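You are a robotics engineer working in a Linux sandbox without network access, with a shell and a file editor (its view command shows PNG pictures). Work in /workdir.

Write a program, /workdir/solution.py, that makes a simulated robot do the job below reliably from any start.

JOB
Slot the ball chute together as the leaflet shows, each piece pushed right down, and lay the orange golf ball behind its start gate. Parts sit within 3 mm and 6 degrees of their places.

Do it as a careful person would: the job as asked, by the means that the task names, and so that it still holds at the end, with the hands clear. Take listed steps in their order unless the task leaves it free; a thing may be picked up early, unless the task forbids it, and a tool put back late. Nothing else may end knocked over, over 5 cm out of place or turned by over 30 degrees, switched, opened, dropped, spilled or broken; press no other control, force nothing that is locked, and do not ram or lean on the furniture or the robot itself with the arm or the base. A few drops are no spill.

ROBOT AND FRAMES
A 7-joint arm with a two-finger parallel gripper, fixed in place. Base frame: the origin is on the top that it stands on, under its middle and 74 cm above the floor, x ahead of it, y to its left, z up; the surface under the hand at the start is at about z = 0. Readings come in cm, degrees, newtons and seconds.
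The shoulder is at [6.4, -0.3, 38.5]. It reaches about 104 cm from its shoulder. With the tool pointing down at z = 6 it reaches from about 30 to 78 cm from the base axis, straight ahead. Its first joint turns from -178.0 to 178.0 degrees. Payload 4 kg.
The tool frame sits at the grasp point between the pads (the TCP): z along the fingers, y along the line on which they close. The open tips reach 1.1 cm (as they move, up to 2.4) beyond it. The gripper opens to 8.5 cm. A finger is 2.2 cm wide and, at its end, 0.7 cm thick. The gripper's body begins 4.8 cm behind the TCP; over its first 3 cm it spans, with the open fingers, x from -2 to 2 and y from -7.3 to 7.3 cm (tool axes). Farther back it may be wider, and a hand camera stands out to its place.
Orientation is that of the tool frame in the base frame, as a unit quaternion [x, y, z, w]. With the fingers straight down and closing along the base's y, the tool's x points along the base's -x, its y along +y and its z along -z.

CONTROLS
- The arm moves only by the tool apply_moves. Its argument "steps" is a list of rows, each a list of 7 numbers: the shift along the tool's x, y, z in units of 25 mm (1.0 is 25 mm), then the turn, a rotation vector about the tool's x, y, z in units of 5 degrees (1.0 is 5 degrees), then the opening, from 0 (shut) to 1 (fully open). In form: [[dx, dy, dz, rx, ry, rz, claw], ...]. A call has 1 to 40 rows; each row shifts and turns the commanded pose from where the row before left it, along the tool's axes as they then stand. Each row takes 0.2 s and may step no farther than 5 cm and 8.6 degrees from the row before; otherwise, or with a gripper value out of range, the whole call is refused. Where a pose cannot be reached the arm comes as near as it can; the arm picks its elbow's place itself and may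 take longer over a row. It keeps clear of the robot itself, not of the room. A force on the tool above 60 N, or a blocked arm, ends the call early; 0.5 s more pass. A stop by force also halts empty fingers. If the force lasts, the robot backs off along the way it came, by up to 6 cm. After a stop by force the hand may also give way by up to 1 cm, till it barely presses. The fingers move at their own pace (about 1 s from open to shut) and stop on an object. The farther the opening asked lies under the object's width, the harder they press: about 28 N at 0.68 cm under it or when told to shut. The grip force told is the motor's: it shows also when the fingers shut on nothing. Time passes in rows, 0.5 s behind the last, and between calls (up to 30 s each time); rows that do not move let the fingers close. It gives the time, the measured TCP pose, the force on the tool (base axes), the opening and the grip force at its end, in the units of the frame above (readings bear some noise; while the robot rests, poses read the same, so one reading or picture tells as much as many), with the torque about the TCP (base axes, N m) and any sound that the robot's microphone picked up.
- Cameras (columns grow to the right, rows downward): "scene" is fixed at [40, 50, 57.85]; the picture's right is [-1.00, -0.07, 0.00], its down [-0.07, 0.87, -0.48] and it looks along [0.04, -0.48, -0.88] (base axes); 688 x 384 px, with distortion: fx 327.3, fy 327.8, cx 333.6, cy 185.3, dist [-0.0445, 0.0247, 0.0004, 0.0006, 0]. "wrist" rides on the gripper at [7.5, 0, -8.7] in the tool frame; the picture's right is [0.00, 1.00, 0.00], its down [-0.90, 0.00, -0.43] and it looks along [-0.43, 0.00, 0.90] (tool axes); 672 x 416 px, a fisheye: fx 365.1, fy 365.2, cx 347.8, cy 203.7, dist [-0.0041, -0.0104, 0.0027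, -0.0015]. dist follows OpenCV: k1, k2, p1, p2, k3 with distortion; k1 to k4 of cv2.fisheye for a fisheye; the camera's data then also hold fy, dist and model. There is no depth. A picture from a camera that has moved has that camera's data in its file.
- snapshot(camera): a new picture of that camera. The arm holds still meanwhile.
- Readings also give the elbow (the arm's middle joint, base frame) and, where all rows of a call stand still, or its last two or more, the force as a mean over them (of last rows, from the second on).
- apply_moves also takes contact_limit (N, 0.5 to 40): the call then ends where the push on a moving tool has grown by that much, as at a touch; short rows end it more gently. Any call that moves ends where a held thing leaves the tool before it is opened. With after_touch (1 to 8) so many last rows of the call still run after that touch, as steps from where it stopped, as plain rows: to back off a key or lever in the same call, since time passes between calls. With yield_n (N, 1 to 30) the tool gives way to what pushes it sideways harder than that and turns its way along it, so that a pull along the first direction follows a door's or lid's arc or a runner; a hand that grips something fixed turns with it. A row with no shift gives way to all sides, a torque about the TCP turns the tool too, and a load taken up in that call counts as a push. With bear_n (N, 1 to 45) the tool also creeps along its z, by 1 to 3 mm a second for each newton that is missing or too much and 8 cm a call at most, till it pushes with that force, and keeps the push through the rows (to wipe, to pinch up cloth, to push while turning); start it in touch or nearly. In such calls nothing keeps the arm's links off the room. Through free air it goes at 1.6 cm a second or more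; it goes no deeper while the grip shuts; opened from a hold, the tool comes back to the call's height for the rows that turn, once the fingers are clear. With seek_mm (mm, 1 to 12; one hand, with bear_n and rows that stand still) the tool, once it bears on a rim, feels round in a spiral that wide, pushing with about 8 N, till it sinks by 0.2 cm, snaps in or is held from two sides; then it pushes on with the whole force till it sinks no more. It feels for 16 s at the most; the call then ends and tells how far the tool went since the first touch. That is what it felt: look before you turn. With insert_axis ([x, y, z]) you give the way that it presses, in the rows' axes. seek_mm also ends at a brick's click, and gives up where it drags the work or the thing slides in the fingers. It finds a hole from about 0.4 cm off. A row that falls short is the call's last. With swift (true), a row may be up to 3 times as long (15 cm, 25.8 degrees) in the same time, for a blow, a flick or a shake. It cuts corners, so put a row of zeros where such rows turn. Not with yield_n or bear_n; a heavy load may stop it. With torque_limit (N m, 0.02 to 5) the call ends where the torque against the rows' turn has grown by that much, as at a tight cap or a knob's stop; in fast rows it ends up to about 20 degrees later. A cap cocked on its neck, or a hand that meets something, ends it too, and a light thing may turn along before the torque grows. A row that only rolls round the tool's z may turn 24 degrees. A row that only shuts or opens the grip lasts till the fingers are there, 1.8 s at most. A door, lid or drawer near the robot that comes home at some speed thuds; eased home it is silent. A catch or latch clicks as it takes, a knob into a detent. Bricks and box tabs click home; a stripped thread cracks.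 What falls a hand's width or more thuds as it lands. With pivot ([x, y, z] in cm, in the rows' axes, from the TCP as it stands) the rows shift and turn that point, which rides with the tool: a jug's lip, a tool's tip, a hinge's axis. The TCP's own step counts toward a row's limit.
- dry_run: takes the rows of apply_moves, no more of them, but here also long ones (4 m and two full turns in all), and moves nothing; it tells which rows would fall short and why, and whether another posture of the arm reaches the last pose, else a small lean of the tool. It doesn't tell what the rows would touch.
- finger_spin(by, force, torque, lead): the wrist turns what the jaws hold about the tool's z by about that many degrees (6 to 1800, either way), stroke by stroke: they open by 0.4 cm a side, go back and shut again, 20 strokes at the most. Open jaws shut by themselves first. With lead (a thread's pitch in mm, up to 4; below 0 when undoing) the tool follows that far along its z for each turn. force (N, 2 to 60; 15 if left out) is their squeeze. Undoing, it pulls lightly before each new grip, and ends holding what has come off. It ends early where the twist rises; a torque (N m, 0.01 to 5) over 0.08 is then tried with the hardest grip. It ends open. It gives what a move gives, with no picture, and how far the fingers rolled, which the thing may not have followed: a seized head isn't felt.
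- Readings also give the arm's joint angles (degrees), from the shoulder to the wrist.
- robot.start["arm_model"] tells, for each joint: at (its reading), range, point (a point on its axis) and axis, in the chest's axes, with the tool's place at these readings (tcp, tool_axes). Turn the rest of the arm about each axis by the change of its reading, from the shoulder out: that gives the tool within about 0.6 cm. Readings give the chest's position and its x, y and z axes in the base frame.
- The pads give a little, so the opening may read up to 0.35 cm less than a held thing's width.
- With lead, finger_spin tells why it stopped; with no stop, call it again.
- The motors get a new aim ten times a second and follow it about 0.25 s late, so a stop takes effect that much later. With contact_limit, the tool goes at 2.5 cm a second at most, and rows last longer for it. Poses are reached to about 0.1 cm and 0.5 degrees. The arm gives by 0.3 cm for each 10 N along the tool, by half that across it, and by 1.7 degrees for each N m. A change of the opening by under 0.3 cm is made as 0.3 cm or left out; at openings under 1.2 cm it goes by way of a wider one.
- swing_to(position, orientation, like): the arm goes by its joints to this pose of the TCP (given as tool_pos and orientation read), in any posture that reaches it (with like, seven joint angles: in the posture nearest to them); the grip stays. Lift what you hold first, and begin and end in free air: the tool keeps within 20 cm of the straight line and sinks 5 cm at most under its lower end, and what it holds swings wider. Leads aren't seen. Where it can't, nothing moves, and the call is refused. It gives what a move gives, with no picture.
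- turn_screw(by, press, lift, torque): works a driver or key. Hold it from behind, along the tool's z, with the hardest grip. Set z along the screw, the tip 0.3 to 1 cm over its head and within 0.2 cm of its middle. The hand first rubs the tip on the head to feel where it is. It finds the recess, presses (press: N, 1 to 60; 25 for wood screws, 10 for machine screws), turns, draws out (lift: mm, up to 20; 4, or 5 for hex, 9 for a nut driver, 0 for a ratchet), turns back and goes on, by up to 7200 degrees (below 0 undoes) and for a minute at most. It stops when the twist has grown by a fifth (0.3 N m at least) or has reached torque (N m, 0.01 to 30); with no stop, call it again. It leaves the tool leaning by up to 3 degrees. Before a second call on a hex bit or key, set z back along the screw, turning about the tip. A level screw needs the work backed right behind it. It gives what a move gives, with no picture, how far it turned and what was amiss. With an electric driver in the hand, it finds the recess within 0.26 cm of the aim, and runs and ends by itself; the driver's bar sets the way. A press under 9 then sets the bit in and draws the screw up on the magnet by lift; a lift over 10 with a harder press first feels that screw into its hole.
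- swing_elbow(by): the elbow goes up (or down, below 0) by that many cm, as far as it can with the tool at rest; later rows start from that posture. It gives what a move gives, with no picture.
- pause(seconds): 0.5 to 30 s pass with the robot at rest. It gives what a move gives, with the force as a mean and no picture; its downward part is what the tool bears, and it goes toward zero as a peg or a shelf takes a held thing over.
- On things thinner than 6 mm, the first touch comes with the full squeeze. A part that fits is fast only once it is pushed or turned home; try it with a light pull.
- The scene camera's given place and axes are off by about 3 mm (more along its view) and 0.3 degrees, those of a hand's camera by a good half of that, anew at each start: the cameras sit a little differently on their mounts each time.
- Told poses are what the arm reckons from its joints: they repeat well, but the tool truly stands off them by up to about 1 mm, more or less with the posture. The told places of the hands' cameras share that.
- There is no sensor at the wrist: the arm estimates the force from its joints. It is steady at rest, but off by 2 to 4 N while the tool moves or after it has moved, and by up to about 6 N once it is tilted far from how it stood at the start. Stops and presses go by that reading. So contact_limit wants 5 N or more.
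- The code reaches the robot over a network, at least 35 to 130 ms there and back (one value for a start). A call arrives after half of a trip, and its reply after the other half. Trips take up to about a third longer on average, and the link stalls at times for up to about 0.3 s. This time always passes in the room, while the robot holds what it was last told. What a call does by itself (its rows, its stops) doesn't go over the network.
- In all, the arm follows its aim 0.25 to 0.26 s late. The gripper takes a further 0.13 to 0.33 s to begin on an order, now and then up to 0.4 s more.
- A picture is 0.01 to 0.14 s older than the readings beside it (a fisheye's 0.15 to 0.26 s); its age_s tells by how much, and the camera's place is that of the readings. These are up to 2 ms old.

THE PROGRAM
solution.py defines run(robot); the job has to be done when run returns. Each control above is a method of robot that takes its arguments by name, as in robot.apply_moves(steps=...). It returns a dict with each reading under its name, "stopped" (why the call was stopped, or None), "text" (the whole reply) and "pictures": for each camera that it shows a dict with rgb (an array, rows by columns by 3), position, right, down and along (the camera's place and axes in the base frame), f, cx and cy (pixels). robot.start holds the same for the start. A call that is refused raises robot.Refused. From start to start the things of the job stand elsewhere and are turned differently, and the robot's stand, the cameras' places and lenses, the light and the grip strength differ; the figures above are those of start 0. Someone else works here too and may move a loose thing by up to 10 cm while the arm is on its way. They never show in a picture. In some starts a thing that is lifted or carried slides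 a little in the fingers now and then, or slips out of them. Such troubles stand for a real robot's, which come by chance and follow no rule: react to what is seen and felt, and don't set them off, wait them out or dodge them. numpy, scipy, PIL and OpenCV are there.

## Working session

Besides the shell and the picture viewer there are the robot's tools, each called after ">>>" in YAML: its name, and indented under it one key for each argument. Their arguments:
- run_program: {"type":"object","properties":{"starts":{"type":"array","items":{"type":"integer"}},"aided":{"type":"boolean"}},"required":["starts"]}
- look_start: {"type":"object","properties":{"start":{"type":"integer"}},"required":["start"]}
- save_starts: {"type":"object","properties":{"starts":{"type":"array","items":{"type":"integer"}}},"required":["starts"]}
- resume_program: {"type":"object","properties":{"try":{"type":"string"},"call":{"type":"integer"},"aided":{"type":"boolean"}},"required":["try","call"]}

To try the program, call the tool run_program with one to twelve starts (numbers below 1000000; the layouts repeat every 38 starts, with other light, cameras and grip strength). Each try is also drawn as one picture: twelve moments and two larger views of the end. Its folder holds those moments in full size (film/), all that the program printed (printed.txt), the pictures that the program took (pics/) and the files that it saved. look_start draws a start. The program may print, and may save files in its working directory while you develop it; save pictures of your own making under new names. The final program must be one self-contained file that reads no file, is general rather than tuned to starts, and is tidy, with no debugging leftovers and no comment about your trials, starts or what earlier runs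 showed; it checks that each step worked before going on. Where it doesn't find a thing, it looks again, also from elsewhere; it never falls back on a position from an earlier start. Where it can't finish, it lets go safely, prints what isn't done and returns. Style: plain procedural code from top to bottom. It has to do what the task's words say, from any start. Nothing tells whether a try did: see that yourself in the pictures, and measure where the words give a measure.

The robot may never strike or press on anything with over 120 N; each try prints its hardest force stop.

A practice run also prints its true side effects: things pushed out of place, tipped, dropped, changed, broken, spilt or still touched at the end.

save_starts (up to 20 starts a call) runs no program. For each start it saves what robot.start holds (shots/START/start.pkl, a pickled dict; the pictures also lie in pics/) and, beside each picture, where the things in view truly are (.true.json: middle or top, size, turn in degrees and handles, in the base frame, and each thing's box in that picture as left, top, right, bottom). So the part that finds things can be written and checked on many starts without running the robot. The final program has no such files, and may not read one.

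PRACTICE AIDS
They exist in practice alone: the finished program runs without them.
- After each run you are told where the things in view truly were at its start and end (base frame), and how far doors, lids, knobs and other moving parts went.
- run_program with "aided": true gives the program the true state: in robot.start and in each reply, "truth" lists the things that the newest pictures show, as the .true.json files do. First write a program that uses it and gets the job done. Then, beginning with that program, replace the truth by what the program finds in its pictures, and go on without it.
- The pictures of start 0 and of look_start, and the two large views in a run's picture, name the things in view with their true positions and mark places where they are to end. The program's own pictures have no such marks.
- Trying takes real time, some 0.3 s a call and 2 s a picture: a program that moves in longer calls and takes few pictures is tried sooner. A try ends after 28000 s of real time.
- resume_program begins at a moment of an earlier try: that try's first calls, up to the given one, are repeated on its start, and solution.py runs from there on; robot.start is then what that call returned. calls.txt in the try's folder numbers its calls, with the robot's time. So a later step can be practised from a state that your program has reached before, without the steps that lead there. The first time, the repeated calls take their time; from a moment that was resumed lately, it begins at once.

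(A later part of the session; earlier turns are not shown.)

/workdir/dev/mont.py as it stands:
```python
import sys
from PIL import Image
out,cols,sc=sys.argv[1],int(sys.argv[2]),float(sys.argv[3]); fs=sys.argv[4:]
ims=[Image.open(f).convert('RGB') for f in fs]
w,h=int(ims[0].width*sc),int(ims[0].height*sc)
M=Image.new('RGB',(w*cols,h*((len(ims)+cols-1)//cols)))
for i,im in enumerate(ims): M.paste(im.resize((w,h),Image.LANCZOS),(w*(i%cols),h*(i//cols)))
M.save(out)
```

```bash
        pixels = lens_pixels(shown["lens"], some @ local[:, :3, :3].transpose(0, 2, 1) + local[:, None, :3, 3])
        return unit(np.tanh(8 * sample(flute_image(shown, 0.6 + size), pixels)))

    def rate(places, size):
        return patterns(view, places, size) @ patterns(before, held["first place"][None], size)[0]

    pivot = placed(inv(held["place"]), Z)
    for count, slid, spread in ((300, 0, (0.05, 0, 0.05, 0, 0.3, 0)), (25000, 1, (0.8, 0, 1.2, 0, 6, 0))):
        guesses = shaken(np.tile(shift(0, 0, slid) @ held["place"], (count, 1, 1)), pivot, spread, np.eye(4))
        best = climb(rate, guesses, pivot, (0.12, 0.01, 0.15, 0, 1.0, 0), np.eye(4))[:1]
        likeness = rate(best, 0.1)[0]
        if likeness > 0.75:
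            break
    return best[0], likeness


def match_outline(job, view, held):
    """Follows a thing that is held by its rim, so that the camera sees its face."""
    name, tool, spread = held["name"], view["tool"], (1, 0.1, 1, 5, 8, 0.5)
    pose = fit_pose(job, [view], name, tool @ held["place"], spread, tool)
    if name == "ball":
        pose[:3, 3] = find_ball(job, [view], pose[:3, 3])[:3, 3]
    else:
        guesses = shaken(np.tile(pose, (15000, 1, 1)), placed(inv(held["place"]), Z), (0.8, 0, 0.8, 5, 12, 0), tool)
        poses = search_poses(job, [view], name, guesses, (0.3, 0, 0.3, 2, 3, 0), tool)
        pose = best_fit(job, [view], name, [pose, *poses[:6]], spread, tool)
    return inv(tool) @ pose, support(job, [view], name, pose)


'''
open('src/c_search.py','w').write(s)
EOF
cat > src/d_motion.py <<'EOF'
# ---------------------------------------------------------------- reach and room

SHOULDER = np.array([6.0, 0.0, 38.5])
UPPER_ARM, FOREARM, WRIST_TO_TCP = 42.1, 31.4, 30.95
LONGEST_REACH = 72.3
DOWN = turn(X, 180)


def wrist_of(tool):
    """With the elbow up: the wrist's distance from the shoulder, its bend and its roll."""
    span = tool[:3, 3] - WRIST_TO_TCP * tool[:3, 2] - SHOULDER
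    reach = norm(span)
    angle = np.arccos(np.clip((reach ** 2 + FOREARM ** 2 - UPPER_ARM ** 2) / (2 * reach * FOREARM), -1, 1))
    forearm = (np.cos(angle) * span / reach + np.sin(angle) * unit(span * span[2] - Z * reach ** 2)) @ tool[:3, :3]
    return reach, np.degrees(np.arccos(np.clip(forearm[2], -1, 1))), heading(forearm)


def lean_of(tool):
    """The rotation vector that takes the tool's z from straight down to where it points."""
    return unit(np.array([tool[1, 2], -tool[0, 2], 0])) * np.degrees(np.arccos(np.clip(-tool[2, 2], -1, 1)))


def strain(tool):
    """How awkward a pose is for the arm; infinite where it is out of reach."""
    lean = norm(lean_of(tool))
    reach, bend, roll = wrist_of(tool)
    if lean > 62 or not 27 < reach < LONGEST_REACH or bend > 112 or abs(roll) > 170:
        return np.inf
    return (lean / 35) ** 2 + (roll / 150) ** 4 + max(25 - bend, 0) / 10


def within_reach(tool):
    """The pose, leaning outward or drawn in as far as the arm's length asks."""
    outward = unit((tool[:3, 3] - SHOULDER) * (1, 1, 0))
    for _ in range(120):
        if wrist_of(tool)[0] < LONGEST_REACH:
            break
        if tool[:3, 2] @ outward < 0.6:
            tool = turned_about(tool, tool[:3, 3], np.cross(outward, Z), 1)
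        else:
            tool = shift(*-outward) @ tool
    return tool


def room_at(job, points, ignored=None):
    """How far points are from the table, the known things and the leaflet, which stands behind the board."""
    room = points[..., 2].copy()
    for name, pose in job["poses"].items():
        if name != ignored:
            near = points[..., 2] < placed(pose, points_of(name))[:, 2].max() + 3
            room[near] = np.minimum(room[near], distance_to(name, pose, points[near]))
        if name == "board":
            x, y, z = np.moveaxis(placed(inv(pose), points), -1, 0)
            room = np.minimum(room, np.max([15.5 + 0.3 * z - y, z - 27, abs(x) - 27], 0))
    return room


def hand_room(job, tools, opening, ignored=None):
    """The least room that the hand has to spare in any of these poses."""
    points, needed = hand_points(round(opening, 1))
    return (room_at(job, np.array([placed(tool, points) for tool in tools]), ignored) - needed).min()


# ---------------------------------------------------------------- moving

def tool_pose(job):
    pose = shift(*job["reading"]["tool_pos"])
    pose[:3, :3] = Rotation.from_quat(job["reading"]["orientation"]).as_matrix()
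    return pose


def rows_through(job, poses, step, spin):
    """Rows that lead from the commanded pose through these poses, none longer than step or spin."""
    rows, start = [], job["aim"]
    for end in poses:
        way, rotation = end[:3, 3] - start[:3, 3], turn_between(start, end)
        count = int(max(1, np.ceil(norm(way) / step), np.ceil(norm(rotation) / spin)))
        for k in range(count):
            axes = (turn(rotation, k / count) @ start)[:3, :3]
            rows.append([*(way @ axes / count / 2.5), *(rotation @ axes / count / 5), job["opening"] / FULL_OPENING])
        start = end
    return np.array(rows).tolist()


def move(job, poses, step=4.0, **limits):
    """Moves the tool through the poses. False if it was stopped on the way; raises if it lost what it held."""
    rows = rows_through(job, poses, step, min(8.0, 10 * step))
    for first in range(0, len(rows), 40):
        job["reading"] = job["robot"].apply_moves(steps=rows[first:first + 40], **limits)
        if job["reading"]["stopped"]:
            break
    stopped, held = job["reading"]["stopped"], job["held"]
    job["aim"] = tool_pose(job) if stopped else poses[-1]
    if held:
        job["poses"][held["name"]] = tool_pose(job) @ held["place"]
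        if "left the tool" in (stopped or "") or job["reading"]["opening"] < held["least opening"]:
            job["held"] = None
            raise RuntimeError("it slipped out of the fingers")
    return not stopped


def set_fingers(job, opening):
    job["opening"] = opening
    move(job, [job["aim"]] * 2)


def settle(job, target, point=(0, 0, 0)):
    """Corrects the aim until a point that rides with the tool is right over its place."""
    for _ in range(6):
        miss = (placed(target, point) - placed(tool_pose(job), point)) * (1, 1, 0)
        if not 0.025 < norm(miss) < 0.5:
            break
        move(job, [shift(*0.7 * miss) @ job["aim"]])


def crossing(start, end, way_round):
    """Poses along a straight way from start to end; way_round adds whole turns about the vertical."""
    leans = np.array([lean_of(start), lean_of(end)])
    first, last = (heading((turn(lean, -1) @ pose)[:3, 0]) for lean, pose in zip(leans, (start, end)))
    swing = wrapped(last - first) + 360 * way_round
    count = int(max(norm(end[:3, 3] - start[:3, 3]) / 3, (abs(swing) + norm(leans[1] - leans[0])) / 7.5)) + 2
    return [within_reach(shift(*start[:3, 3] * (1 - s) + end[:3, 3] * s) @ turn((1 - s, s) @ leans, 1)
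                         @ turn(Z, first + s * swing) @ DOWN) for s in np.linspace(0, 1, count)]


def way_is_clear(job, poses):
    held = job["held"]
    if not held:
        return hand_room(job, poses, FULL_OPENING) > 0.8
    load = np.array([placed(pose @ held["place"], points_of(held["name"])) for pose in poses])
    return min(hand_room(job, poses, job["opening"], held["name"]), room_at(job, load, held["name"]).min() - 1) > 0.8


def travel(job, target):
    """Goes up as far as needed to pass everything, across, and down to the target."""
    start = job["aim"]

    def over(height, way_round):
        return crossing(raised(start, height - start[2, 3]), raised(target, height - target[2, 3]), way_round)

    def worst_roll(way_round):
        rolls = [job["reading"]["joint angles"][6]] + [wrist_of(pose)[2] for pose in over(20, way_round)]
        return abs(np.unwrap(rolls, period=360)[-1])

    lowest = max(start[2, 3], target[2, 3])
    for way_round in sorted((0, -1, 1), key=worst_roll)[:2]:
        for height in np.arange(lowest, max(lowest + 1, 45), 2):
            way = over(height, way_round)
            if way_is_clear(job, way):
                break
        rows = rows_through(job, way[::1 + len(way) // 12] + [way[-1], target], 100, 180)
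        if "would fall short" not in job["robot"].dry_run(steps=rows):
            if not move(job, way + [target]):
                raise RuntimeError("the arm was stopped on its way")
            return
    raise RuntimeError("the arm can't get there")


EOF
cat > src/e_plan.py <<'EOF'
# ---------------------------------------------------------------- choosing grips

APPROACH = 5.0
PINCH_OPENING = 2.5

# Where the pads may pinch a piece's faces: x, y and the turn of the hand that suits the spot best.
PINCH_SPOTS = {"tall brace": [(0, 6.4, 0)], "short brace": [(0, 1.7, 0)], "gate": [(0, 3.6, 0)],
               "first side": [(-3.6, 7.58, -SLOPE)], "second side": [(-3.6, 7.58, -SLOPE)]}

# Where they may span a piece from edge to edge: x, y, the direction in which they close and the width there.
SIDE_SPANS = [(x, (13.17 - 0.728 * x) / 4.06, 80, (13.17 - 0.728 * x) / 2.06 + 0.15) for x in (1.5, 5.5, 8.5)]
SPAN_SPOTS = {"tall brace": [(0, 8.9, 0, 2.0), (3.9, 3.61, 90, 7.22), (-3.9, 3.61, 90, 7.22)],
              "short brace": [(0, 0.96, 90, 4.12), (3.7, 1.51, 90, 3.02), (-3.7, 1.51, 90, 3.02)],
              "gate": [(x, 3.62, 90, 4.36) for x in (0, 1.4, -1.4)],
              "bed": [(x, 0, 90, 4.5) for x in (6, 9, 13, 18)],
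              "first side": SIDE_SPANS, "second side": SIDE_SPANS}


def make_grip(tool, width, pinch, cost):
    return {"tool": tool, "width": width, "pinch": pinch, "cost": cost,
            "open": PINCH_OPENING if pinch else min(width + 1.2, FULL_OPENING)}


def grips_of(name):
    """The ways to hold a thing, each with the tool's pose in the thing's own frame."""
    if name == "ball":
        return [make_grip(turn(Z, yaw) @ DOWN @ turn(Y, pitch) @ turn(X, roll) @ shift(0, 0, -1.45), 2 * BALL_RADIUS, False, 0)
                for yaw, pitch, roll in itertools.product(range(0, 360, 45), (0, 20, -20), (0, 15, -15))]
    grips = []
    for (x, y, best), angle, flip in itertools.product(PINCH_SPOTS.get(name, ()), range(-90, 91, 10), (0, 180)):
        tool = shift(x, y, 0) @ turn(Z, best + angle) @ turn(X, 90) @ turn(Z, flip) @ shift(0, 0, -1.4)
        grips.append(make_grip(tool, CARD, True, abs(angle) / 30))
    rolls = (0, 4, -4, 8, -8, 12, -12, 15, -15) if name == "bed" else (0,)
    for rank, (x, y, direction, width) in enumerate(SPAN_SPOTS[name]):
        for face, flip, pitch, roll, depth in itertools.product((0, 180), (0, 180), (0, 20, -20, 35, -35, 45, -45, 55, -55),
                                                                rolls, (0.25, 0.9)):
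            back = tip_reach(width) - (depth - 1.1 * abs(np.sin(np.radians(pitch)))) / np.cos(np.radians(pitch))
            tool = shift(x, y, 0) @ turn(Z, direction - 90 + flip) @ turn(X, face + roll) @ turn(Y, pitch) @ shift(0, 0, -back)
            grips.append(make_grip(tool, width, False, 0.3 * rank + abs(roll) / 5 + 2 * (0.9 - depth)))
    return grips


def twins_of(name):
    """The turns after which a thing looks the same."""
    if name == "ball":
        return [turn(Y, pitch) @ turn(Z, yaw) for pitch in (0, -SLOPE, SLOPE) for yaw in range(0, 360, 45)]
    return [np.eye(4), turn(Y, 180)] if name in ("tall brace", "short brace", "gate") else [np.eye(4)]


def goals_of(name):
    """The places in the chute at which to let a thing go, as (what carries it, its pose on that, the kind of place)."""
    seat = shift(-0.35, 0, 0.43) @ BALL_SEAT if name == "ball" else SEATS[name]
    return [("base", seat @ twin, "seat") for twin in twins_of(name)]


def stopovers_of(job, name):
    """Free places where a piece can be put down for a new grip: in a rack's slot or lying flat."""
    return []


def grip_cost(job, name, pose, grip):
    """How good a grip is for taking a thing from this pose or leaving it there; infinite if it won't do."""
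    tool = pose @ grip["tool"]
    if tool[2, 2] > -0.4:
        return np.inf
    cost = strain(tool) + 2 * sum(norm(tool - failed) < 0.7 for failed in job["failed"])
    if cost == np.inf:
        return cost
    scene = {"poses": {**job["poses"], name: pose}}
    near = tool @ shift(0, 0, -APPROACH)
    if hand_room(scene, [tool], grip["open"]) < 0:
        return np.inf
    if hand_room(scene, [raised(tool, height) for height in (0, 2, 5)], grip["width"], name) < 0:
        return np.inf
    way = [tool @ shift(0, 0, -APPROACH / 2)] + [raised(near, height) for height in (0, 3, 7)]
    return cost if hand_room(scene, way, grip["open"]) >= 0 else np.inf


def plan_move(job, name):
    """The grip and the place for the first move on the easiest way to bring a thing to its seat."""
    grips, goals = grips_of(name), goals_of(name)

    def costs_at(places):
        poses = [job["poses"][carrier] @ pose for carrier, pose, _ in places]
        return np.reshape([grip_cost(job, name, pose, grip) for pose in poses for grip in grips], (-1, len(grips)))

    effort = np.array([3 + grip["cost"] for grip in grips])
    taking = effort + [grip_cost(job, name, job["poses"][name], grip) for grip in grips]
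    places, costs = goals, costs_at(goals)
    if (taking + costs).min() > 11:
        others = stopovers_of(job, name)
        places, costs = goals + others, np.vstack([costs, costs_at(others)])
    remaining = np.where(np.arange(len(places)) < len(goals), 0, np.inf)
    for _ in range(3):
        remaining = np.minimum(remaining, (costs + effort + (costs + remaining[:, None]).min(0)).min(1))
    totals = taking + costs + remaining[:, None]
    if totals.min() == np.inf:
        raise RuntimeError("the hand can't get hold of it where it lies")
    place, grip = np.unravel_index(totals.argmin(), totals.shape)
    return grips[grip], places[place]


EOF
cat > src/f_job.py <<'EOF'
# ---------------------------------------------------------------- looking

SURE = 0.55


def wrist_view(job):
    job["reading"] = job["robot"].pause(seconds=0.5)
    picture = job["robot"].snapshot(camera="wrist")["pictures"]["wrist"]
    return make_view(picture, tool_pose(job), job["reading"]["opening"])


def views_from(job, tools):
    """Pictures, with the fingers out of the way, from those of the poses that the arm gets to."""
    views = []
    for tool in tools:
        try:
            travel(job, within_reach(tool))
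        except RuntimeError:
            continue
        if job["opening"] < FULL_OPENING and not job["held"]:
            set_fingers(job, FULL_OPENING)
        views.append(wrist_view(job))
    if not views:
        raise RuntimeError("the arm can't get there to look")
    return views


def look_at(job, point, facing, height=19, offsets=((0, 8), (0, -8))):
    """Pictures from over a point, with the camera on the side of the given direction or opposite to it."""
    tools = [shift(point[0], point[1], height) @ turn(Z, heading(facing) + flip) @ DOWN for flip in (0, 180)]
    tool = min(tools, key=lambda pose: abs(wrist_of(pose)[2]))
    tools = [tool @ shift(x, y, 0) for x, y in offsets]
    for k in range(len(tools)):
        while hand_room(job, [tools[k]], FULL_OPENING) < 0.9:
            tools[k] = raised(tools[k], 2)
    return views_from(job, sorted(tools, key=lambda pose: norm(pose[:3, 3] - job["aim"][:3, 3])))


def find_board(job):
    """Finds the work board in the first pictures, or else by looking round the table."""
    start = job["robot"].start
    views = [make_view(start["pictures"]["scene"]), make_view(start["pictures"]["wrist"], job["aim"], start["opening"])]
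    for azimuth in (45, 0, 90, -45, -90, None):
        pose = find_level(job, views, "board", SHOULDER * (1, 1, 0), 90)
        if max(support(job, [view], "board", fit_pose(job, [view], "board", pose, LEVEL)) for view in views) > SURE:
            job["poses"]["board"] = pose
            return
        if azimuth is not None:
            views = views_from(job, [turn(Z, azimuth) @ shift(52, 0, 38) @ DOWN])
            views.append(make_view(job["robot"].snapshot(camera="scene")["pictures"]["scene"]))
    raise RuntimeError("the work board is nowhere to be seen")


def rise(job):
    """Lifts the hand over the leaflet's height, slanting away from the robot's stand if that is in the way."""
    for slant in (0, 0.7, 1.5):
        height = 32 - job["aim"][2, 3]
        if height < 0.5 or move(job, [within_reach(shift(slant * height, 0, height) @ job["aim"])], 2):
            return


def survey(job):
    """Finds the board and the base, and measures the wrist camera's mounting error on them."""
    rise(job)
    find_board(job)
    board = job["poses"]["board"]
    first = views_from(job, [board @ shift(0, 0, 32) @ turn(Z, -90) @ DOWN])
    board = job["poses"]["board"] = find_level(job, first, "board", board[:3, 3] * (1, 1, 0), 5)
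    base = job["poses"]["base"] = find_level(job, first, "base", placed(board, (BOARD_TOP + BASE_THICKNESS) * Z), 25)
    job["poses"].update({name: board @ pose for name, pose in RACKED.items()})
    ways = ((-90, 25, 0, 20), (-90, -15, -20, 19), (0, 0, -25, 19), (45, 0, 20, 17))
    views = first + views_from(job, [base @ turn(Z, yaw) @ turn(X, roll) @ turn(Y, -pitch) @ DOWN @ shift(0, 0, -distance)
                                     for yaw, roll, pitch, distance in ways])
    calibrate_mount(job, views)
    if support(job, views, "base", job["poses"]["base"]) < SURE:
        find_base_again(job)
    job["poses"]["ball"] = find_ball(job, views, board[:3, 3])


def follow(job, carrier, pose):
    """Notes a new pose of the board or the base; the pieces that are slotted into the base go along."""
    change = pose @ inv(job["poses"][carrier])
    for name in [carrier] + (job["done"] if carrier == "base" else []):
        job["poses"][name] = change @ job["poses"][name]


def find_base_again(job):
    base = job["poses"]["base"]
    views = look_at(job, base[:3, 3], job["poses"]["board"][:3, 1], 32)
    scene = {"mount": job["mount"], "poses": {"board": job["poses"]["board"]}}
    follow(job, "base", find_level(scene, views, "base", base[:3, 3], 20))
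    if support(job, views, "base", job["poses"]["base"]) < SURE:
        follow(job, "base", base)
        raise RuntimeError("the chute's base is not to be seen")


def check_carrier(job, views, carrier):
    """Measures the board or the base anew; False if it isn't about where it was."""
    pose = fit_pose(job, views, carrier, job["poses"][carrier], LEVEL)
    if support(job, views, carrier, pose) < SURE:
        return False
    follow(job, carrier, pose)
    return True


def inspect(job, name, pose):
    """Looks closely at where a thing is thought to be; notes its pose if it is there."""
    board = job["poses"]["board"]
    lengthwise = name in ("bed", "first side", "second side") and abs(pose[:3, 0] @ board[:3, 1]) > 0.7
    views = look_at(job, middle_of(name, pose), board[:3, 0 if lengthwise else 1])
    check_carrier(job, views, "base")
    job["poses"].pop(name, None)
    if name == "ball":
        pose = find_ball(job, views, pose[:3, 3]) @ turn(Z, heading(board[:3, 0]))
    else:
        guesses = shaken(np.tile(pose, (3000, 1, 1)), SHAPES[name]["middle"], (0.4, 0.4, 0.4, 4, 4, 4), np.eye(4))
        pose = best_fit(job, views, name, [pose, *search_poses(job, views, name, guesses, (0.3, 0.3, 0.3, 3, 3, 3))[:4]], FREE)
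    if support(job, views, name, pose) > SURE:
        job["poses"][name] = pose
    return name in job["poses"]


def locate(job, name):
    """Finds a thing: where it was last, else round there, else anywhere on and beside the board."""
    board = job["poses"]["board"]
    centres = [placed(board, (x, y, 0)) for x, y in ((0, 0), (-20, 0), (20, 0), (0, -18), (-38, 0), (38, 0))]
    if name in job["poses"]:
        last = job["poses"][name]
        if inspect(job, name, last):
            return
        centres.insert(0, middle_of(name, last))
    for centre in centres:
        views = look_at(job, centre, board[:3, 1], 27, ((2, 10), (2, -10), (-7, 0)))
        pose = find_ball(job, views, centre) if name == "ball" else find_piece(job, views, name, centre)
        if support(job, views, name, pose) > SURE and inspect(job, name, pose):
            return
    raise LookupError(f"the {name} is nowhere to be seen")


def is_seated(job, name):
    """Whether the thing, as last seen, is right down in its place."""
    pose = inv(job["poses"]["base"]) @ job["poses"][name]
    if name == "ball":
        return bool((abs(pose[:3, 3] - BALL_SEAT[:3, 3]) < (0.6, 0.6, 0.4)).all())
    seat = SEATS[name]
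    miss = middle_of(name, pose) - middle_of(name, seat)
    angle = min(norm(turn_between(seat @ twin, pose)) for twin in twins_of(name))
    return norm(miss) < 0.35 and abs(miss[2]) < 0.2 and angle < 5.5


# ---------------------------------------------------------------- handling

# The heights over its seat at which a piece is lined up anew, each just before it meets a slot.
LINE_UPS = {"tall brace": (1.45,), "short brace": (1.45,), "first side": (7.7, 4.0), "second side": (7.7, 4.0),
            "gate": (3.3, 1.8), "ball": (2.5,)}


def check_grip(job):
    """Takes a picture and measures from it how the held thing sits in the fingers."""
    view, held = wrist_view(job), job["held"]
    pose = job["poses"].pop(held["name"])
    place, sureness = (match_flutes if held["grip"]["pinch"] else match_outline)(job, view, held)
    if sureness > 0.35:
        held["place"], pose = place, view["tool"] @ place
    job["poses"][held["name"]] = pose
    return view


def pick_up(job, name, grip):
    tool = job["poses"][name] @ grip["tool"]
    job["failed"].append(tool)
    job["opening"] = grip["open"]
    travel(job, tool @ shift(0, 0, -APPROACH))
    if not move(job, [tool], 0.5, contact_limit=10):
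        raise RuntimeError("the fingers met something on the way to it")
    settle(job, tool, 2 * Z)
    set_fingers(job, 0 if grip["pinch"] else grip["width"] - (0.7 if name == "ball" else 0.45))
    opening = job["reading"]["opening"]
    if not job["opening"] + 0.12 < opening < grip["width"] + 0.5:
        raise RuntimeError("the fingers did not close on it")
    job["failed"].pop()
    view = wrist_view(job)
    place = inv(view["tool"]) @ job["poses"][name]
    if name != "ball":
        closing = place[:3, :3] @ grip["tool"][:3, 1]
        place = turned_about(place, 1.4 * Z, np.cross(closing, Y), np.degrees(1))
    place = shift(0, -placed(place @ grip["tool"], 1.4 * Z)[1], 0) @ place
    job["held"] = {"name": name, "grip": grip, "place": place, "first place": place, "first view": view,
                   "least opening": job["opening"] + 0.1}
    if not move(job, [within_reach(raised(job["aim"], 3))], 0.5, contact_limit=20):
        raise RuntimeError("it is stuck")
    check_grip(job)


def line_ups(job, name, place):
    """The poses at which the held thing is lined up on its way down to a place."""
    carrier, pose, kind = place
    goal = job["poses"][carrier] @ pose
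    if kind == "seat" and name == "bed":
        level = turn(Z, heading(goal[:3, 0]))
        return [shift(*placed(job["poses"]["tall brace"], height * Y)) @ level for height in (11.3, 9.4)]
    return [raised(goal, height) for height in (LINE_UPS[name] if kind == "seat" else (2.0,))]


def lower_into(job, place, offset):
    """Lowers the held thing into a place, aside by the offset; True if it got right down."""
    held, (carrier, pose, kind) = job["held"], place
    name, correction = held["name"], np.eye(4)
    for stage in line_ups(job, name, place):
        tool = shift(*offset) @ stage @ inv(held["place"])
        if not move(job, [raised(correction @ tool, job["aim"][2, 3] - tool[2, 3]), correction @ tool], 0.5, contact_limit=8):
            return False
        settle(job, tool, held["place"][:3, 3])
        correction = job["aim"] @ inv(tool)
    goal = job["poses"][carrier] @ pose
    if kind == "seat" and name == "bed":
        check_grip(job)
        if norm(job["poses"][name][:3, 3] - stage[:3, 3]) > 0.4:
            return False
    push = 0 if name in ("bed", "ball") or kind == "flat" else 0.45
    way, rotation = goal[:3, 3] - stage[:3, 3] - push * Z, turn_between(stage, goal)
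    move(job, [correction @ shift(*offset) @ nudged(stage, s * np.append(way, rotation)) @ inv(held["place"])
               for s in (0.25, 0.5, 0.75, 1)], 0.25, contact_limit=12)
    check_grip(job)
    return (middle_of(name, job["poses"][name]) - middle_of(name, goal))[2] < 0.25


def release(job):
    grip, job["held"] = job["held"]["grip"], None
    move(job, [raised(job["aim"], max(0, tool_pose(job)[2, 3] - job["aim"][2, 3]))])
    set_fingers(job, min(grip["open"], grip["width"] + 1.1))
    move(job, [job["aim"] @ shift(0, 0, -APPROACH)], 1.0)


def put_down(job, place):
    """Carries the held thing to a place and lets go once it is down; feels to both sides where it sticks."""
    held, carrier = job["held"], place[0]
    name = held["name"]
    for aside in (0, 0, 0.06, -0.06, 0.12, -0.12):
        hover = line_ups(job, name, place)[0]
        across = unit(hover[:3, 0 if name in ("bed", "ball") or place[2] == "flat" else 2] * (1, 1, 0))
        travel(job, within_reach(shift(*2 * across * held["grip"]["pinch"] + 3 * Z) @ hover @ inv(held["place"])))
        if not check_carrier(job, [check_grip(job)], carrier) and carrier == "base":
            find_base_again(job)
        elif lower_into(job, place, aside * across):
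            release(job)
            return
    job["failed"].append(job["poses"][carrier] @ place[1] @ held["grip"]["tool"])
    raise RuntimeError("it would not go down into its place")


def let_go(job):
    """Frees the hand after a setback: what it holds goes back to its rack, or is set down where it is."""
    if job["held"] and job["held"]["name"] in RACKED:
        with contextlib.suppress(RuntimeError):
            put_down(job, ("board", RACKED[job["held"]["name"]], "slot"))
    if job["held"]:
        with contextlib.suppress(RuntimeError):
            name = job["held"]["name"]
            height = placed(job["poses"][name], points_of(name))[:, 2].min() - BOARD_TOP
            move(job, [raised(job["aim"], -height)], 0.3, contact_limit=6)
            release(job)
    if job["opening"] < FULL_OPENING:
        set_fingers(job, min(job["reading"]["opening"] + 1.2, FULL_OPENING))
        move(job, [job["aim"] @ shift(0, 0, -APPROACH)], 1.0)


def bring_home(job, name):
    """Moves a thing, by way of new grips if it has fallen, until it is seen to sit in its place."""
    for _ in range(12):
        try:
            locate(job, name)
            if is_seated(job, name):
                return
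            grip, place = plan_move(job, name)
            pick_up(job, name, grip)
            put_down(job, place)
        except (RuntimeError, job["robot"].Refused) as setback:
            print(f"{name}: {setback}")
            let_go(job)
    raise LookupError(f"no way was found to seat the {name}")


def run(robot):
    job = {"robot": robot, "reading": robot.start, "opening": FULL_OPENING, "mount": np.eye(4),
           "poses": {}, "done": [], "failed": [], "held": None}
    job["aim"] = tool_pose(job)
    steps = [*SEATS, "ball"]
    try:
        survey(job)
        for name in steps:
            bring_home(job, name)
            job["done"].append(name)
    except (LookupError, RuntimeError, robot.Refused) as reason:
        print(f"Stopped: {reason}. Not in place: {', '.join(name for name in steps if name not in job['done'])}.")
    else:
        print("The chute is slotted together and the ball lies behind its gate.")
    move(job, [within_reach(raised(job["aim"], max(0, 24 - job["aim"][2, 3])))])
EOF
sed -i 's/^import functools$/import contextlib\nimport functools\nimport itertools/' src/a_geometry.py
python - <<'EOF'
s=open('/workdir/src/f_job.py').read()
s=s.replace('''    views = [make_view(start["pictures"]["scene"]), make_view(start["pictures"]["wrist"], job["aim"], start["opening"])]
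''','''    views = [make_view(start["pictures"]["scene"]), make_view(start["pictures"]["wrist"], job["aim"], start["opening"])]
    rise(job)
''').replace('''    rise(job)
    find_board(job)''','''    find_board(job)''')
open('/workdir/src/f_job.py','w').write(s)
EOF
cat > dev/trace.py <<'EOF'


# ================= development tracing (not part of the final program)
import pickle, time, copy, traceback
np.set_printoptions(suppress=True,floatmode='fixed',precision=2,linewidth=220)
_LOG=open('trace.txt','w'); _D={'depth':0,'rec':[],'job':None,'calls':0,'truth':None}
def _six(T,ref=np.eye(4)):
    E=inv(ref)@T; return np.r_[E[:3,3],turn_between(np.eye(4),E)]
def _log(*a):
    j=_D['job']; print('%3d %5.0f'%(_D['calls'],j['reading']['time'] if j else 0),' '*_D['depth'],*a,file=_LOG,flush=True)
_TN={'bed':'chute bed','first side':'chute side','second side':'chute side','gate':'start gate','ball':'orange golf ball','base':'chute base','board':'chute work board'}
def _true(name,pose):
    if not _D['truth']: return ''
    m=middle_of(name,pose)-(0.9*Z if name=='base' else 0)
    c=[t for t in _D['truth'] if t['name']==_TN.get(name,name)]
    if not c: return ''
    t=min(c,key=lambda t:norm(t['centre']-m))
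    return 'ERR %s true tilt %s yaw %s'%((m-t['centre'])@_D['job']['poses']['board'][:3,:3],t['tilt'],t['yaw'])
class _Proxy:
    def __init__(s,r): s.r=r; s.start=r.start; s.Refused=r.Refused
    def __getattr__(s,k):
        def f(**kw):
            r=getattr(s.r,k)(**kw); _D['calls']+=1
            if r.get('truth'): _D['truth']=r['truth']
            if r.get('stopped'): _log('STOP',r['stopped'],r.get('contact_force'),r.get('joint angles'))
            if 'would fall short' in r: _log('DRY',r['would fall short'][:200])
            if 'heard' in r: _log('HEARD',r['heard'])
            if 'contact_force' in r and norm(r['contact_force'])>22: _log('FORCE',r['contact_force'])
            return r
        return f
def _slim(v): return (v['lens'],v['tool'],v.get('opening'))
def _state(job): return {'mount':job['mount'].copy(),'poses':copy.deepcopy(job['poses']),'failed':list(job.get('failed',[])),'done':list(job.get('done',[]))}
def _wrap(name,before=None,after=None):
    f=globals()[name]
    def g(*a,**k):
        if isinstance(a[0],dict) and 'robot' in a[0]: _D['job']=a[0]
        c=before(*a,**k) if before else None
        _D['depth']+=1
        try: r=f(*a,**k)
        finally: _D['depth']-=1
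        if after: after(r,c,*a,**k)
        return r
    globals()[name]=g
_wrap('make_view',None,lambda r,c,p,t=None,o=None:r.update(opening=o))
_wrap('survey',None,lambda r,c,j:_log('survey mount',_six(j['mount']),'base',_six(j['poses']['base'],j['poses']['board']),j['poses']['base'][2,3].round(2),_true('base',j['poses']['base'])))
def _sup(r,c,j,v,n,p): _D['sup']=round(r,2); _D['pose']=p
_wrap('support',None,_sup)
_wrap('views_from',None,lambda r,c,j,t:_D.update(views=r))
def _insp(r,c,j,n,p):
    q=_D['pose']; _D['rec'].append(('inspect',_D['calls'],n,c,[_slim(v) for v in _D['views']],p,q,_D['truth']))
    s=j['poses']['base']@(BALL_SEAT if n=='ball' else SEATS[n]); m=(middle_of(n,q)-middle_of(n,s))@j['poses']['base'][:3,:3]
    _log('inspect',n,r,_D['sup'],'moved',_six(q,p),'SEAT %s %s'%(m,min((turn_between(s@t,q)@j['poses']['base'][:3,:3] for t in twins_of(n)),key=norm)) if norm(m)<4 else '',_true(n,q))
_wrap('inspect',lambda j,*a:_state(j),_insp)
def _fp(r,c,j,v,n,ce):
    _D['rec'].append(('find',_D['calls'],n,_state(j),[_slim(x) for x in v],ce,r,_D['truth']))
    _log('find_piece',n,round(support(j,v,n,r),2),_six(r,j['poses']['board']),_true(n,r),'%.0fs'%(time.time()-c))
_wrap('find_piece',lambda *a:time.time(),_fp)
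def _m(r,c,j,v,h):
    d=_six(r[0]@inv(h['place']),shift(0,0,1.4)); d[:3]=placed(r[0]@inv(h['place']),1.4*Z)-1.4*Z
    _D['rec'].append(('match',_D['calls'],h['name'],_state(j),[_slim(v),_slim(h['first view'])],{k:x for k,x in h.items() if k!='first view'},r,_D['truth']))
    _log('SLID' if norm(d[:3])>.2 or norm(d[3:])>2 else 'grip',h['name'],round(float(r[1]),2),d,v['opening'],_true(h['name'],v['tool']@r[0]))
_wrap('match_flutes',None,_m); _wrap('match_outline',None,_m)
_wrap('check_carrier',lambda j,v,c:j['poses'][c],lambda r,c,j,v,n:_log('carrier',n,r,_D['sup'],_six(j['poses'][n],c),_true(n,j['poses'][n])) if len(v)==1 or not r else None)
def _pl0(j,n):
    _D['rec'].append(('plan',_D['calls'],n,_state(j))); return time.time()
_wrap('plan_move',_pl0,lambda r,c,j,n:_log('PLAN',n,'pinch' if r[0]['pinch'] else 'span',_six(r[0]['tool']),r[1][2],_six(r[1][1]),'wrist',np.array(wrist_of(j['poses'][n]@r[0]['tool'])),np.array(wrist_of(j['poses'][r[1][0]]@r[1][1]@r[0]['tool'])),'%.0fs'%(time.time()-c)))
_wrap('set_fingers',None,lambda r,c,j,o:_log('fingers',round(o,2),j['reading']['opening'],j['reading']['gripper_force'],j['reading']['contact_force'],j['reading']['joint angles']) if j['reading']['gripper_force']>1 else None)
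_wrap('lower_into',None,lambda r,c,j,p,o:_log('lower' if r else 'BLOCKED',j['held']['name'],o,'miss',(middle_of(j['held']['name'],j['poses'][j['held']['name']])-middle_of(j['held']['name'],j['poses'][p[0]]@p[1]))@j['poses'][p[0]][:3,:3],j['reading']['contact_force']))
_wrap('let_go',lambda j:_log('LETGO',traceback.format_exc().strip().splitlines()[-1]))
_run=run
def run(robot):
    t=time.time()
    try: _run(_Proxy(robot))
    finally:
        _log('real time',round(time.time()-t)); pickle.dump(_D['rec'],open('rec.pkl','wb'))
EOF
cat > build.sh <<'EOF'
#!/bin/bash
cd /workdir; cat src/*.py "$@" > solution.py; python -m py_compile solution.py && wc -l solution.py
EOF
chmod +x build.sh; ./build.sh dev/trace.py; df -h /workdir | tail -1
python - <<'EOF'
from dev.viz import *
for n in (16,25):
    B=true_board(n)
    job={'mount':np.eye(4),'failed':[],'poses':{'board':B,'base':B@shift(0,5.5,2.4),**{k:B@T for k,T in RACKED.items()},'ball':B@shift(9,-9,4.05)}}
    for name in [*SEATS,'ball']:
        t=time.time()
        g,p=plan_move(job,name)
        a=job['poses'][name]@g['tool']; job['poses'][name]=job['poses'][p[0]]@p[1]; b=job['poses'][name]@g['tool']
        print(name,g['cost'],[(placed(inv(B),x[:3,3]),lean_of(inv(B)@x)[:2],round(heading((inv(B)@x)[:3,0])),np.array(wrist_of(x)).round()) for x in(a,b)].__repr__().replace('array',''),round(time.time()-t,1))
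EOF
```

```text
1238 solution.py
/dev/vda        252G  1.8G   80G   3% /
tall brace 0.3333333333333333 [(([-9.00, -9.24,  9.98]), ([10.00,  0.00]), -90, ([ 51.00,  45.00, -32.00])), (([-8.50,  5.26, 10.18]), ([10.00,  0.00]), -90, ([ 41.00,  31.00, -38.00]))] 0.2
short brace 0.0 [(([-3.00, -9.00,  5.30]), ([-0.00,  0.00]), -90, ([ 51.00,  32.00, -48.00])), (([3.00, 5.50, 5.50]), ([-0.00,  0.00]), -90, ([ 48.00,  28.00, -66.00]))] 0.1
bed 0.0 [(([21.50,  3.45,  3.58]), ([-0.00,  0.00]), -90, ([ 66.00,  57.00, -71.00])), (([-2.42,  5.50,  9.20]), ([-0.00, 20.00]), 0, ([53.00, 56.00, 16.00]))] 2.6
first side 0.0 [(([-18.50,   3.37,   9.90]), ([20.00,  0.00]), -90, ([ 39.00,  37.00, -18.00])), (([-3.12,  8.35, 11.30]), ([-0.00, 20.00]), 0, ([51.00, 56.00, 14.00]))] 0.1
second side 0.0 [(([-23.50,   3.37,   9.90]), ([20.00,  0.00]), -90, ([ 37.00,  34.00, -13.00])), (([-3.12,  2.65, 11.30]), ([-0.00, 20.00]), 0, ([53.00, 59.00, 18.00]))] 0.1
gate 0.0 [(([ 3.00, -9.00,  6.00]), ([-0.00,  0.00]), -90, ([ 56.00,  40.00, -52.00])), (([-0.78,  5.50, 11.60]), ([-0.00,  0.00]), -90, ([ 45.00,  31.00, -64.00]))] 0.1
ball 0 [(([ 9.00, -9.00,  5.50]), ([-0.00,  0.00]), -45, ([ 60.00,  47.00, -11.00])), (([-3.05,  5.50, 12.50]), ([-0.00, 20.00]), 0, ([52.00, 59.00, 16.00]))] 1.1
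tall brace 0.0 [(([-9.00, -9.00, 10.00]), ([-0.00,  0.00]), -90, ([ 57.00,  46.00, -57.00])), (([-8.50,  5.50, 10.20]), ([-0.00,  0.00]), -90, ([ 51.00,  37.00, -71.00]))] 0.2
short brace 0.0 [(([-3.00, -9.00,  5.30]), ([-0.00,  0.00]), -90, ([ 62.00,  50.00, -60.00])), (([3.00, 5.50, 5.50]), ([-0.00,  0.00]), -90, ([ 62.00,  50.00, -75.00]))] 0.1
bed 3.0 [(([21.10,  4.01,  3.77]), ([-20.22, -14.38]), -95, ([ 71.00,  53.00, -99.00])), (([-2.88,  5.10,  9.57]), ([14.08, -0.63]), -5, ([59.00, 54.00, 30.00]))] 1.1
first side 0.3333333333333333 [(([-18.50,   3.61,   9.96]), ([10.00,  0.00]), -90, ([ 45.00,  35.00, -46.00])), (([-3.36,  8.35, 11.36]), ([-0.00, 10.00]), 0, ([60.00, 62.00, 11.00]))] 0.1
second side 0.3333333333333333 [(([-23.50,   3.61,   9.96]), ([10.00,  0.00]), -90, ([ 41.00,  30.00, -40.00])), (([-3.36,  2.65, 11.36]), ([-0.00, 10.00]), 0, ([62.00, 64.00, 16.00]))] 0.1
gate 0.0 [(([ 3.00, -9.00,  6.00]), ([-0.00,  0.00]), -90, ([ 67.00,  61.00, -63.00])), (([-0.78,  5.50, 11.60]), ([-0.00,  0.00]), -90, ([ 58.00,  50.00, -74.00]))] 0.1
ball 0 [(([ 8.65, -9.35,  5.41]), ([ 14.14, -14.14]), -135, ([ 70.00,  63.00, -92.00])), (([-3.05,  5.50, 12.50]), ([-0.00, 20.00]), 0, ([66.00, 82.00, 13.00]))] 1.0
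```

>>> run_program:
  starts: [16,25]
  aided: true

```text
start 16: the program ran to its end; ended at 37 s after 27 calls; force stops 0; side effects: none; picture: runs/013_start16/film.png
truly, at the start (base frame, cm): tall brace middle [40.0, 32.0, 6.8], turned -180.0 degrees; short brace middle [40.0, 38.0, 3.2], turned -180.0 degrees; chute bed middle [31.0, 62.5, 2.3], turned 0.0 degrees; chute side middle [31.0, 17.5, 6.3], turned 0.0 degrees; chute side middle [31.0, 22.5, 6.3], turned 0.0 degrees; start gate middle [40.0, 44.0, 3.9], turned -180.0 degrees; orange golf ball middle [40.0, 50.0, 4.0], turned 90.0 degrees; chute work board middle [31.0, 41.0, 1.3], turned 90.0 degrees; chute base middle [25.5, 41.0, 1.5], turned 90.0 degrees
truly, at the end (base frame, cm): tall brace middle [40.0, 32.0, 6.8], turned -180.0 degrees; short brace middle [40.0, 38.0, 3.2], turned -180.0 degrees; chute bed middle [31.0, 62.5, 2.3], turned 0.0 degrees; chute side middle [31.0, 17.5, 6.3], turned 0.0 degrees; chute side middle [31.0, 22.5, 6.3], turned 0.0 degrees; start gate middle [40.0, 44.0, 3.9], turned -180.0 degrees; orange golf ball middle [40.0, 50.0, 4.0], turned 90.0 degrees; ball chute leaflet middle [3.9, 45.5, 13.3], turned 93.0 degrees; chute base middle [25.5, 41.0, 1.5], turned 90.0 degrees; chute work board middle [31.0, 41.0, 1.3], turned 90.0 degrees; folded t-shirt middle [8.9, 80.0, 3.1], turned 91.0 degrees
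Stopped: the chute's base is not to be seen. Not in place: tall brace, short brace, bed, first side, second side, gate, ball.

start 25: the program ran to its end; ended at 1038 s after 765 calls; force stops 0; side effects: none; picture: runs/013_start25/film.png
truly, at the start (base frame, cm): tall brace middle [61.5, 12.0, 6.8], turned 135.0 degrees; short brace middle [65.8, 16.3, 3.2], turned 135.0 degrees; chute bed middle [76.7, 40.0, 2.3], turned -45.0 degrees; chute side middle [44.9, 8.1, 6.3], turned -45.0 degrees; chute side middle [48.4, 11.7, 6.3], turned -45.0 degrees; start gate middle [70.0, 20.5, 3.9], turned 135.0 degrees; orange golf ball middle [74.2, 24.7, 4.0], turned 45.0 degrees; green long-sleeved shirt middle [33.1, -5.0, 2.6], its own corners (two of the hem, then the upper outer ends) [[36.8, -7.8, 0.3], [34.0, -11.2, 0.1], [27.0, -7.5, 1.6], [30.1, 3.2, 0.4]], the middle of its top edge [23.8, -9.5, 0.2], 17% lying open
truly, at the end (base frame, cm): tall brace middle [51.7, 22.6, 7.0], turned 135.0 degrees; short brace middle [59.7, 30.8, 3.4], turned 135.0 degrees; chute bed middle [76.7, 40.9, 2.3], turned -45.0 degrees; chute side middle [44.9, 8.1, 6.3], turned -45.0 degrees; chute side middle [48.4, 11.7, 6.3], turned -45.0 degrees; start gate middle [70.0, 20.5, 3.9], turned 135.0 degrees; orange golf ball middle [74.3, 24.8, 4.0], turned 45.0 degrees; ball chute leaflet middle [44.2, 48.4, 13.3], turned 37.0 degrees; chute base middle [57.6, 28.6, 1.5], turned 45.0 degrees; folded t-shirt middle [73.5, 68.0, 3.1], turned 46.0 degrees; folded t-shirt middle [74.1, 68.5, 1.0], turned 44.0 degrees; red t-shirt middle [93.9, 51.8, 2.2], its own corners (two of the hem, then the upper outer ends) [[99.1, 49.8, 0.3], [93.2, 51.6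, 0.2], [96.0, 58.4, 0.1], [88.9, 40.5, 0.1]], the middle of its top edge [88.2, 52.5, 0.2], 22% lying open; chute work board middle [61.5, 24.8, 1.3], turned 45.0 degrees
bed: the chute's base is not to be seen
bed: the chute's base is not to be seen
bed: the chute's base is not to be seen
bed: the chute's base is not to be seen
bed: the chute's base is not to be seen
bed: the chute's base is not to be seen
bed: the chute's base is not to be seen
bed: the chute's base is not to be seen
bed: the chute's base is not to be seen
bed: the chute's base is not to be seen
bed: the chute's base is not to be seen
bed: the chute's base is not to be seen
Stopped: no way was found to seat the bed. Not in place: bed, first side, second side, gate, ball.
```

```bash
cd /workdir && cut -c1-200 runs/013_start16/trace.txt | head -90
```

```text
  5    10    DRY row 11 (row 11: joint 4 at its end (1 is at the shoulder); short by 3.9 cm and 0.0 degrees; no clear posture reaches the last pose from here; it does with the tool turned by [-10.0, -
  6    10    DRY row 7, 8, 9, 10, 11, 12, 13 (row 7: joint 6, 7 at its end (1 is at the shoulder); short by 1.3 cm and 20.0 degrees; no clear posture reaches the last pose from here; it does with the 
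 27    37  real time 47
```

```bash
cd /workdir && cut -c1-200 runs/013_start25/trace.txt | head -40; ls runs/013_start16/pics/*.png; python dev/mont.py /tmp/a.png 3 0.8 $(ls runs/013_start16/pics/*wrist.png | head -8) $(ls runs/013_start25/pics/*wrist.png | sed -n 28p)
```

```text
 21    29  survey mount [-0.05  0.24  0.08  0.01  0.23 -0.08] base [ 0.01  5.47  2.53  0.13 -0.08 -0.04] 2.33 ERR [ 0.01 -0.08 -0.07] true tilt 0 yaw 45.0
 29    40  inspect tall brace True 0.77 moved [-0.26  0.08  0.10  0.44 -0.11  0.02]  ERR [-0.05 -0.02 -0.07] true tilt 0 yaw 135.0
 29    40  PLAN tall brace pinch [ 0.00  7.80 -0.00 90.00  0.00  0.00] seat [ -8.50   0.00   0.00  69.28 -69.28 -69.28] wrist [ 56.57  44.78 -57.10] [ 50.94  37.35 -71.25] 0s
 39    52  fingers 0 0.62 41.4 [-2.1, 1.0, -0.3] [16.2, 54.4, 7.5, 80.4, -8.7, 45.4, -50.9]
 44    57  grip tall brace 0.97 [-0.02  0.02  0.00 -0.00  0.15 -0.00] 0.62 ERR [-0.08 -0.05 -0.19] true tilt 0 yaw 135.0
 48    60  grip tall brace 0.97 [ 0.02  0.02 -0.04 -0.00 -0.24  0.00] 0.62 ERR [-0.04 -0.01 -0.12] true tilt 0 yaw 135.0
 48    60  carrier base True 0.96 [ 0.00  0.03 -0.01  0.01  0.01  0.11] ERR [-0.03 -0.06 -0.07] true tilt 0 yaw 45.0
 58    72   grip tall brace 0.96 [-0.01 -0.04  0.01 -0.00  0.17 -0.00] 0.62 ERR [-0.03 -0.00 -0.09] true tilt 0 yaw 135.0
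 58    72  lower tall brace [-0.00 -0.00 -0.00] miss [ 0.09 -0.00 -0.07] [-3.3, 0.6, 8.7]
 70    85  inspect tall brace True 0.86 moved [ 0.02 -0.04 -0.01  0.64 -0.10  0.25] SEAT [ 0.03  0.02 -0.11] [-0.29 -0.43  0.10] ERR [-0.07 -0.01 -0.13] true tilt 0 yaw 135.0
 78    93  inspect short brace True 0.84 moved [-0.24 -0.07  0.13 -0.31  0.16  0.31]  ERR [-0.11 -0.06 -0.31] true tilt 0 yaw 135.0
 78    93  PLAN short brace pinch [ 0.00  3.10 -0.00 90.00  0.00  0.00] seat [  3.00   0.00   0.00  69.28 -69.28 -69.28] wrist [ 62.03  49.59 -60.76] [ 61.98  49.80 -74.45] 0s
 88   106  fingers 0 0.62 40.6 [-0.3, 1.2, -1.3] [19.0, 64.9, 8.3, 65.8, -9.6, 50.0, -53.9]
 93   110  grip short brace 0.97 [ 0.01 -0.04  0.01 -0.00  0.11 -0.00] 0.62 ERR [ 0.00 -0.12 -0.28] true tilt 0 yaw 135.0
 97   114  grip short brace 0.97 [ 0.02 -0.01 -0.04 -0.00  0.08 -0.00] 0.62 ERR [-0.05 -0.07 -0.27] true tilt 1 yaw 135.0
 97   114  carrier base True 0.98 [-0.00  0.05 -0.04  0.01  0.00 -0.04] ERR [ 0.00 -0.09 -0.08] true tilt 0 yaw 45.0
107   125   grip short brace 0.97 [-0.04  0.00  0.05  0.00 -0.16  0.00] 0.62 ERR [-0.04 -0.06 -0.33] true tilt 0 yaw 135.0
107   125  lower short brace [-0.00 -0.00  0.00] miss [ 0.07  0.02 -0.21] [-2.9, 1.7, 6.9]
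119   138  inspect short brace True 0.85 moved [ 0.01  0.07  0.09  0.10  0.03 -0.01] SEAT [-0.03  0.05 -0.16] [-0.41 -0.03  0.18] ERR [-0.06 -0.14 -0.26] true tilt 0 yaw 135.0
127   148  inspect bed True 0.99 moved [-0.31 -0.15  0.15 -2.01 -0.17  0.15]  ERR [-0.06 -0.11 -0.03] true tilt 0 yaw -45.0
127   148  PLAN bed span [   5.44   -0.40    1.47 -162.68    3.78  -28.68] seat [-8.50  0.00  7.65  0.00 20.00  0.00] wrist [ 71.99  58.40 -96.17] [58.86 53.96 29.60] 1s
137   164  fingers 4.05 4.52 23.1 [-2.8, 1.0, -1.6] [43.4, 85.1, 23.3, 24.7, -4.0, 57.2, -89.3]
142   168  grip bed 1.0 [ 0.08  0.05  0.01  1.70 -0.28  0.61] 4.52 ERR [-0.04 -0.14 -0.09] true tilt 0 yaw -45.0
146   175  grip bed 0.82 [-0.08  0.07 -0.05  0.31 -0.15  0.05] 4.52 ERR [-0.07 -0.16 -0.09] true tilt 0 yaw 45.0
146   175  carrier base False 0.44 [ 0.00  0.00  0.00 -0.00  0.00 -0.00] ERR [ 0.08 -0.07 -0.03] true tilt 0 yaw 45.0
154   185  LETGO RuntimeError: the chute's base is not to be seen
158   190   grip bed 0.97 [ 0.04 -0.04  0.05 -0.12  0.01  0.11] 4.52 ERR [-0.05 -0.13 -0.09] true tilt 0 yaw -45.0
158   190   carrier board True 0.89 [-0.01 -0.06  0.00  0.00  0.00 -0.09] ERR [-0.00 -0.09 -1.49] true tilt 0 yaw 45.0
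168   200    grip bed 1.0 [-0.01  0.02 -0.03  0.13 -0.22  0.14] 4.52 ERR [-0.06 -0.05 -0.04] true tilt 0 yaw -45.0
168   200   lower bed [ 0.00 -0.00  0.00] miss [ 0.01 -0.02  0.17] [-3.1, 0.4, 2.0]
182   219  inspect bed True 0.99 moved [-0.03  0.01 -0.05 -1.73 -0.40 -0.07]  ERR [ 0.01 -0.09 -0.02] true tilt 0 yaw -45.0
182   219  PLAN bed span [   5.44   -0.40    1.47 -162.68    3.78  -28.68] seat [-8.50  0.00  7.65  0.00 20.00  0.00] wrist [ 71.75  56.93 -96.96] [58.90 54.04 29.57] 1s
192   235  fingers 4.05 4.52 25.2 [-3.4, 0.6, -1.2] [41.0, 84.3, 10.0, 25.6, 11.2, 56.2, -93.7]
197   239  grip bed 1.0 [ 0.10  0.07 -0.02  1.19 -0.46  0.55] 4.52 ERR [-0.06 -0.03 -0.10] true tilt 0 yaw -45.0
201   246  grip bed 0.77 [-0.08  0.02  0.01  0.19 -0.19  0.02] 4.52 ERR [-0.12 -0.07 -0.14] true tilt 0 yaw 45.0
201   246  carrier base False 0.45 [-0.00  0.00  0.00  0.00 -0.00  0.00] ERR [ 0.12 -0.09 -0.02] true tilt 0 yaw 45.0
209   256  LETGO RuntimeError: the chute's base is not to be seen
213   261   grip bed 0.97 [ 0.06 -0.02 -0.02  0.07  0.10  0.12] 4.52 ERR [-0.06 -0.04 -0.10] true tilt 0 yaw -45.0
213   261   carrier board True 0.91 [ 0.01  0.04  0.00 -0.00  0.00 -0.05] ERR [ 0.00 -0.05 -1.49] true tilt 0 yaw 45.0
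223   272    grip bed 1.0 [-0.01  0.00  0.01  0.23 -0.01  0.08] 4.52 ERR [-0.05 -0.08 -0.04] true tilt 0 yaw -45.0
runs/013_start16/pics/000_scene.png
runs/013_start16/pics/000_wrist.png
runs/013_start16/pics/005_wrist.png
runs/013_start16/pics/012_wrist.png
runs/013_start16/pics/017_wrist.png
runs/013_start16/pics/021_wrist.png
runs/013_start16/pics/026_wrist.png
runs/013_start16/pics/030_wrist.png
```

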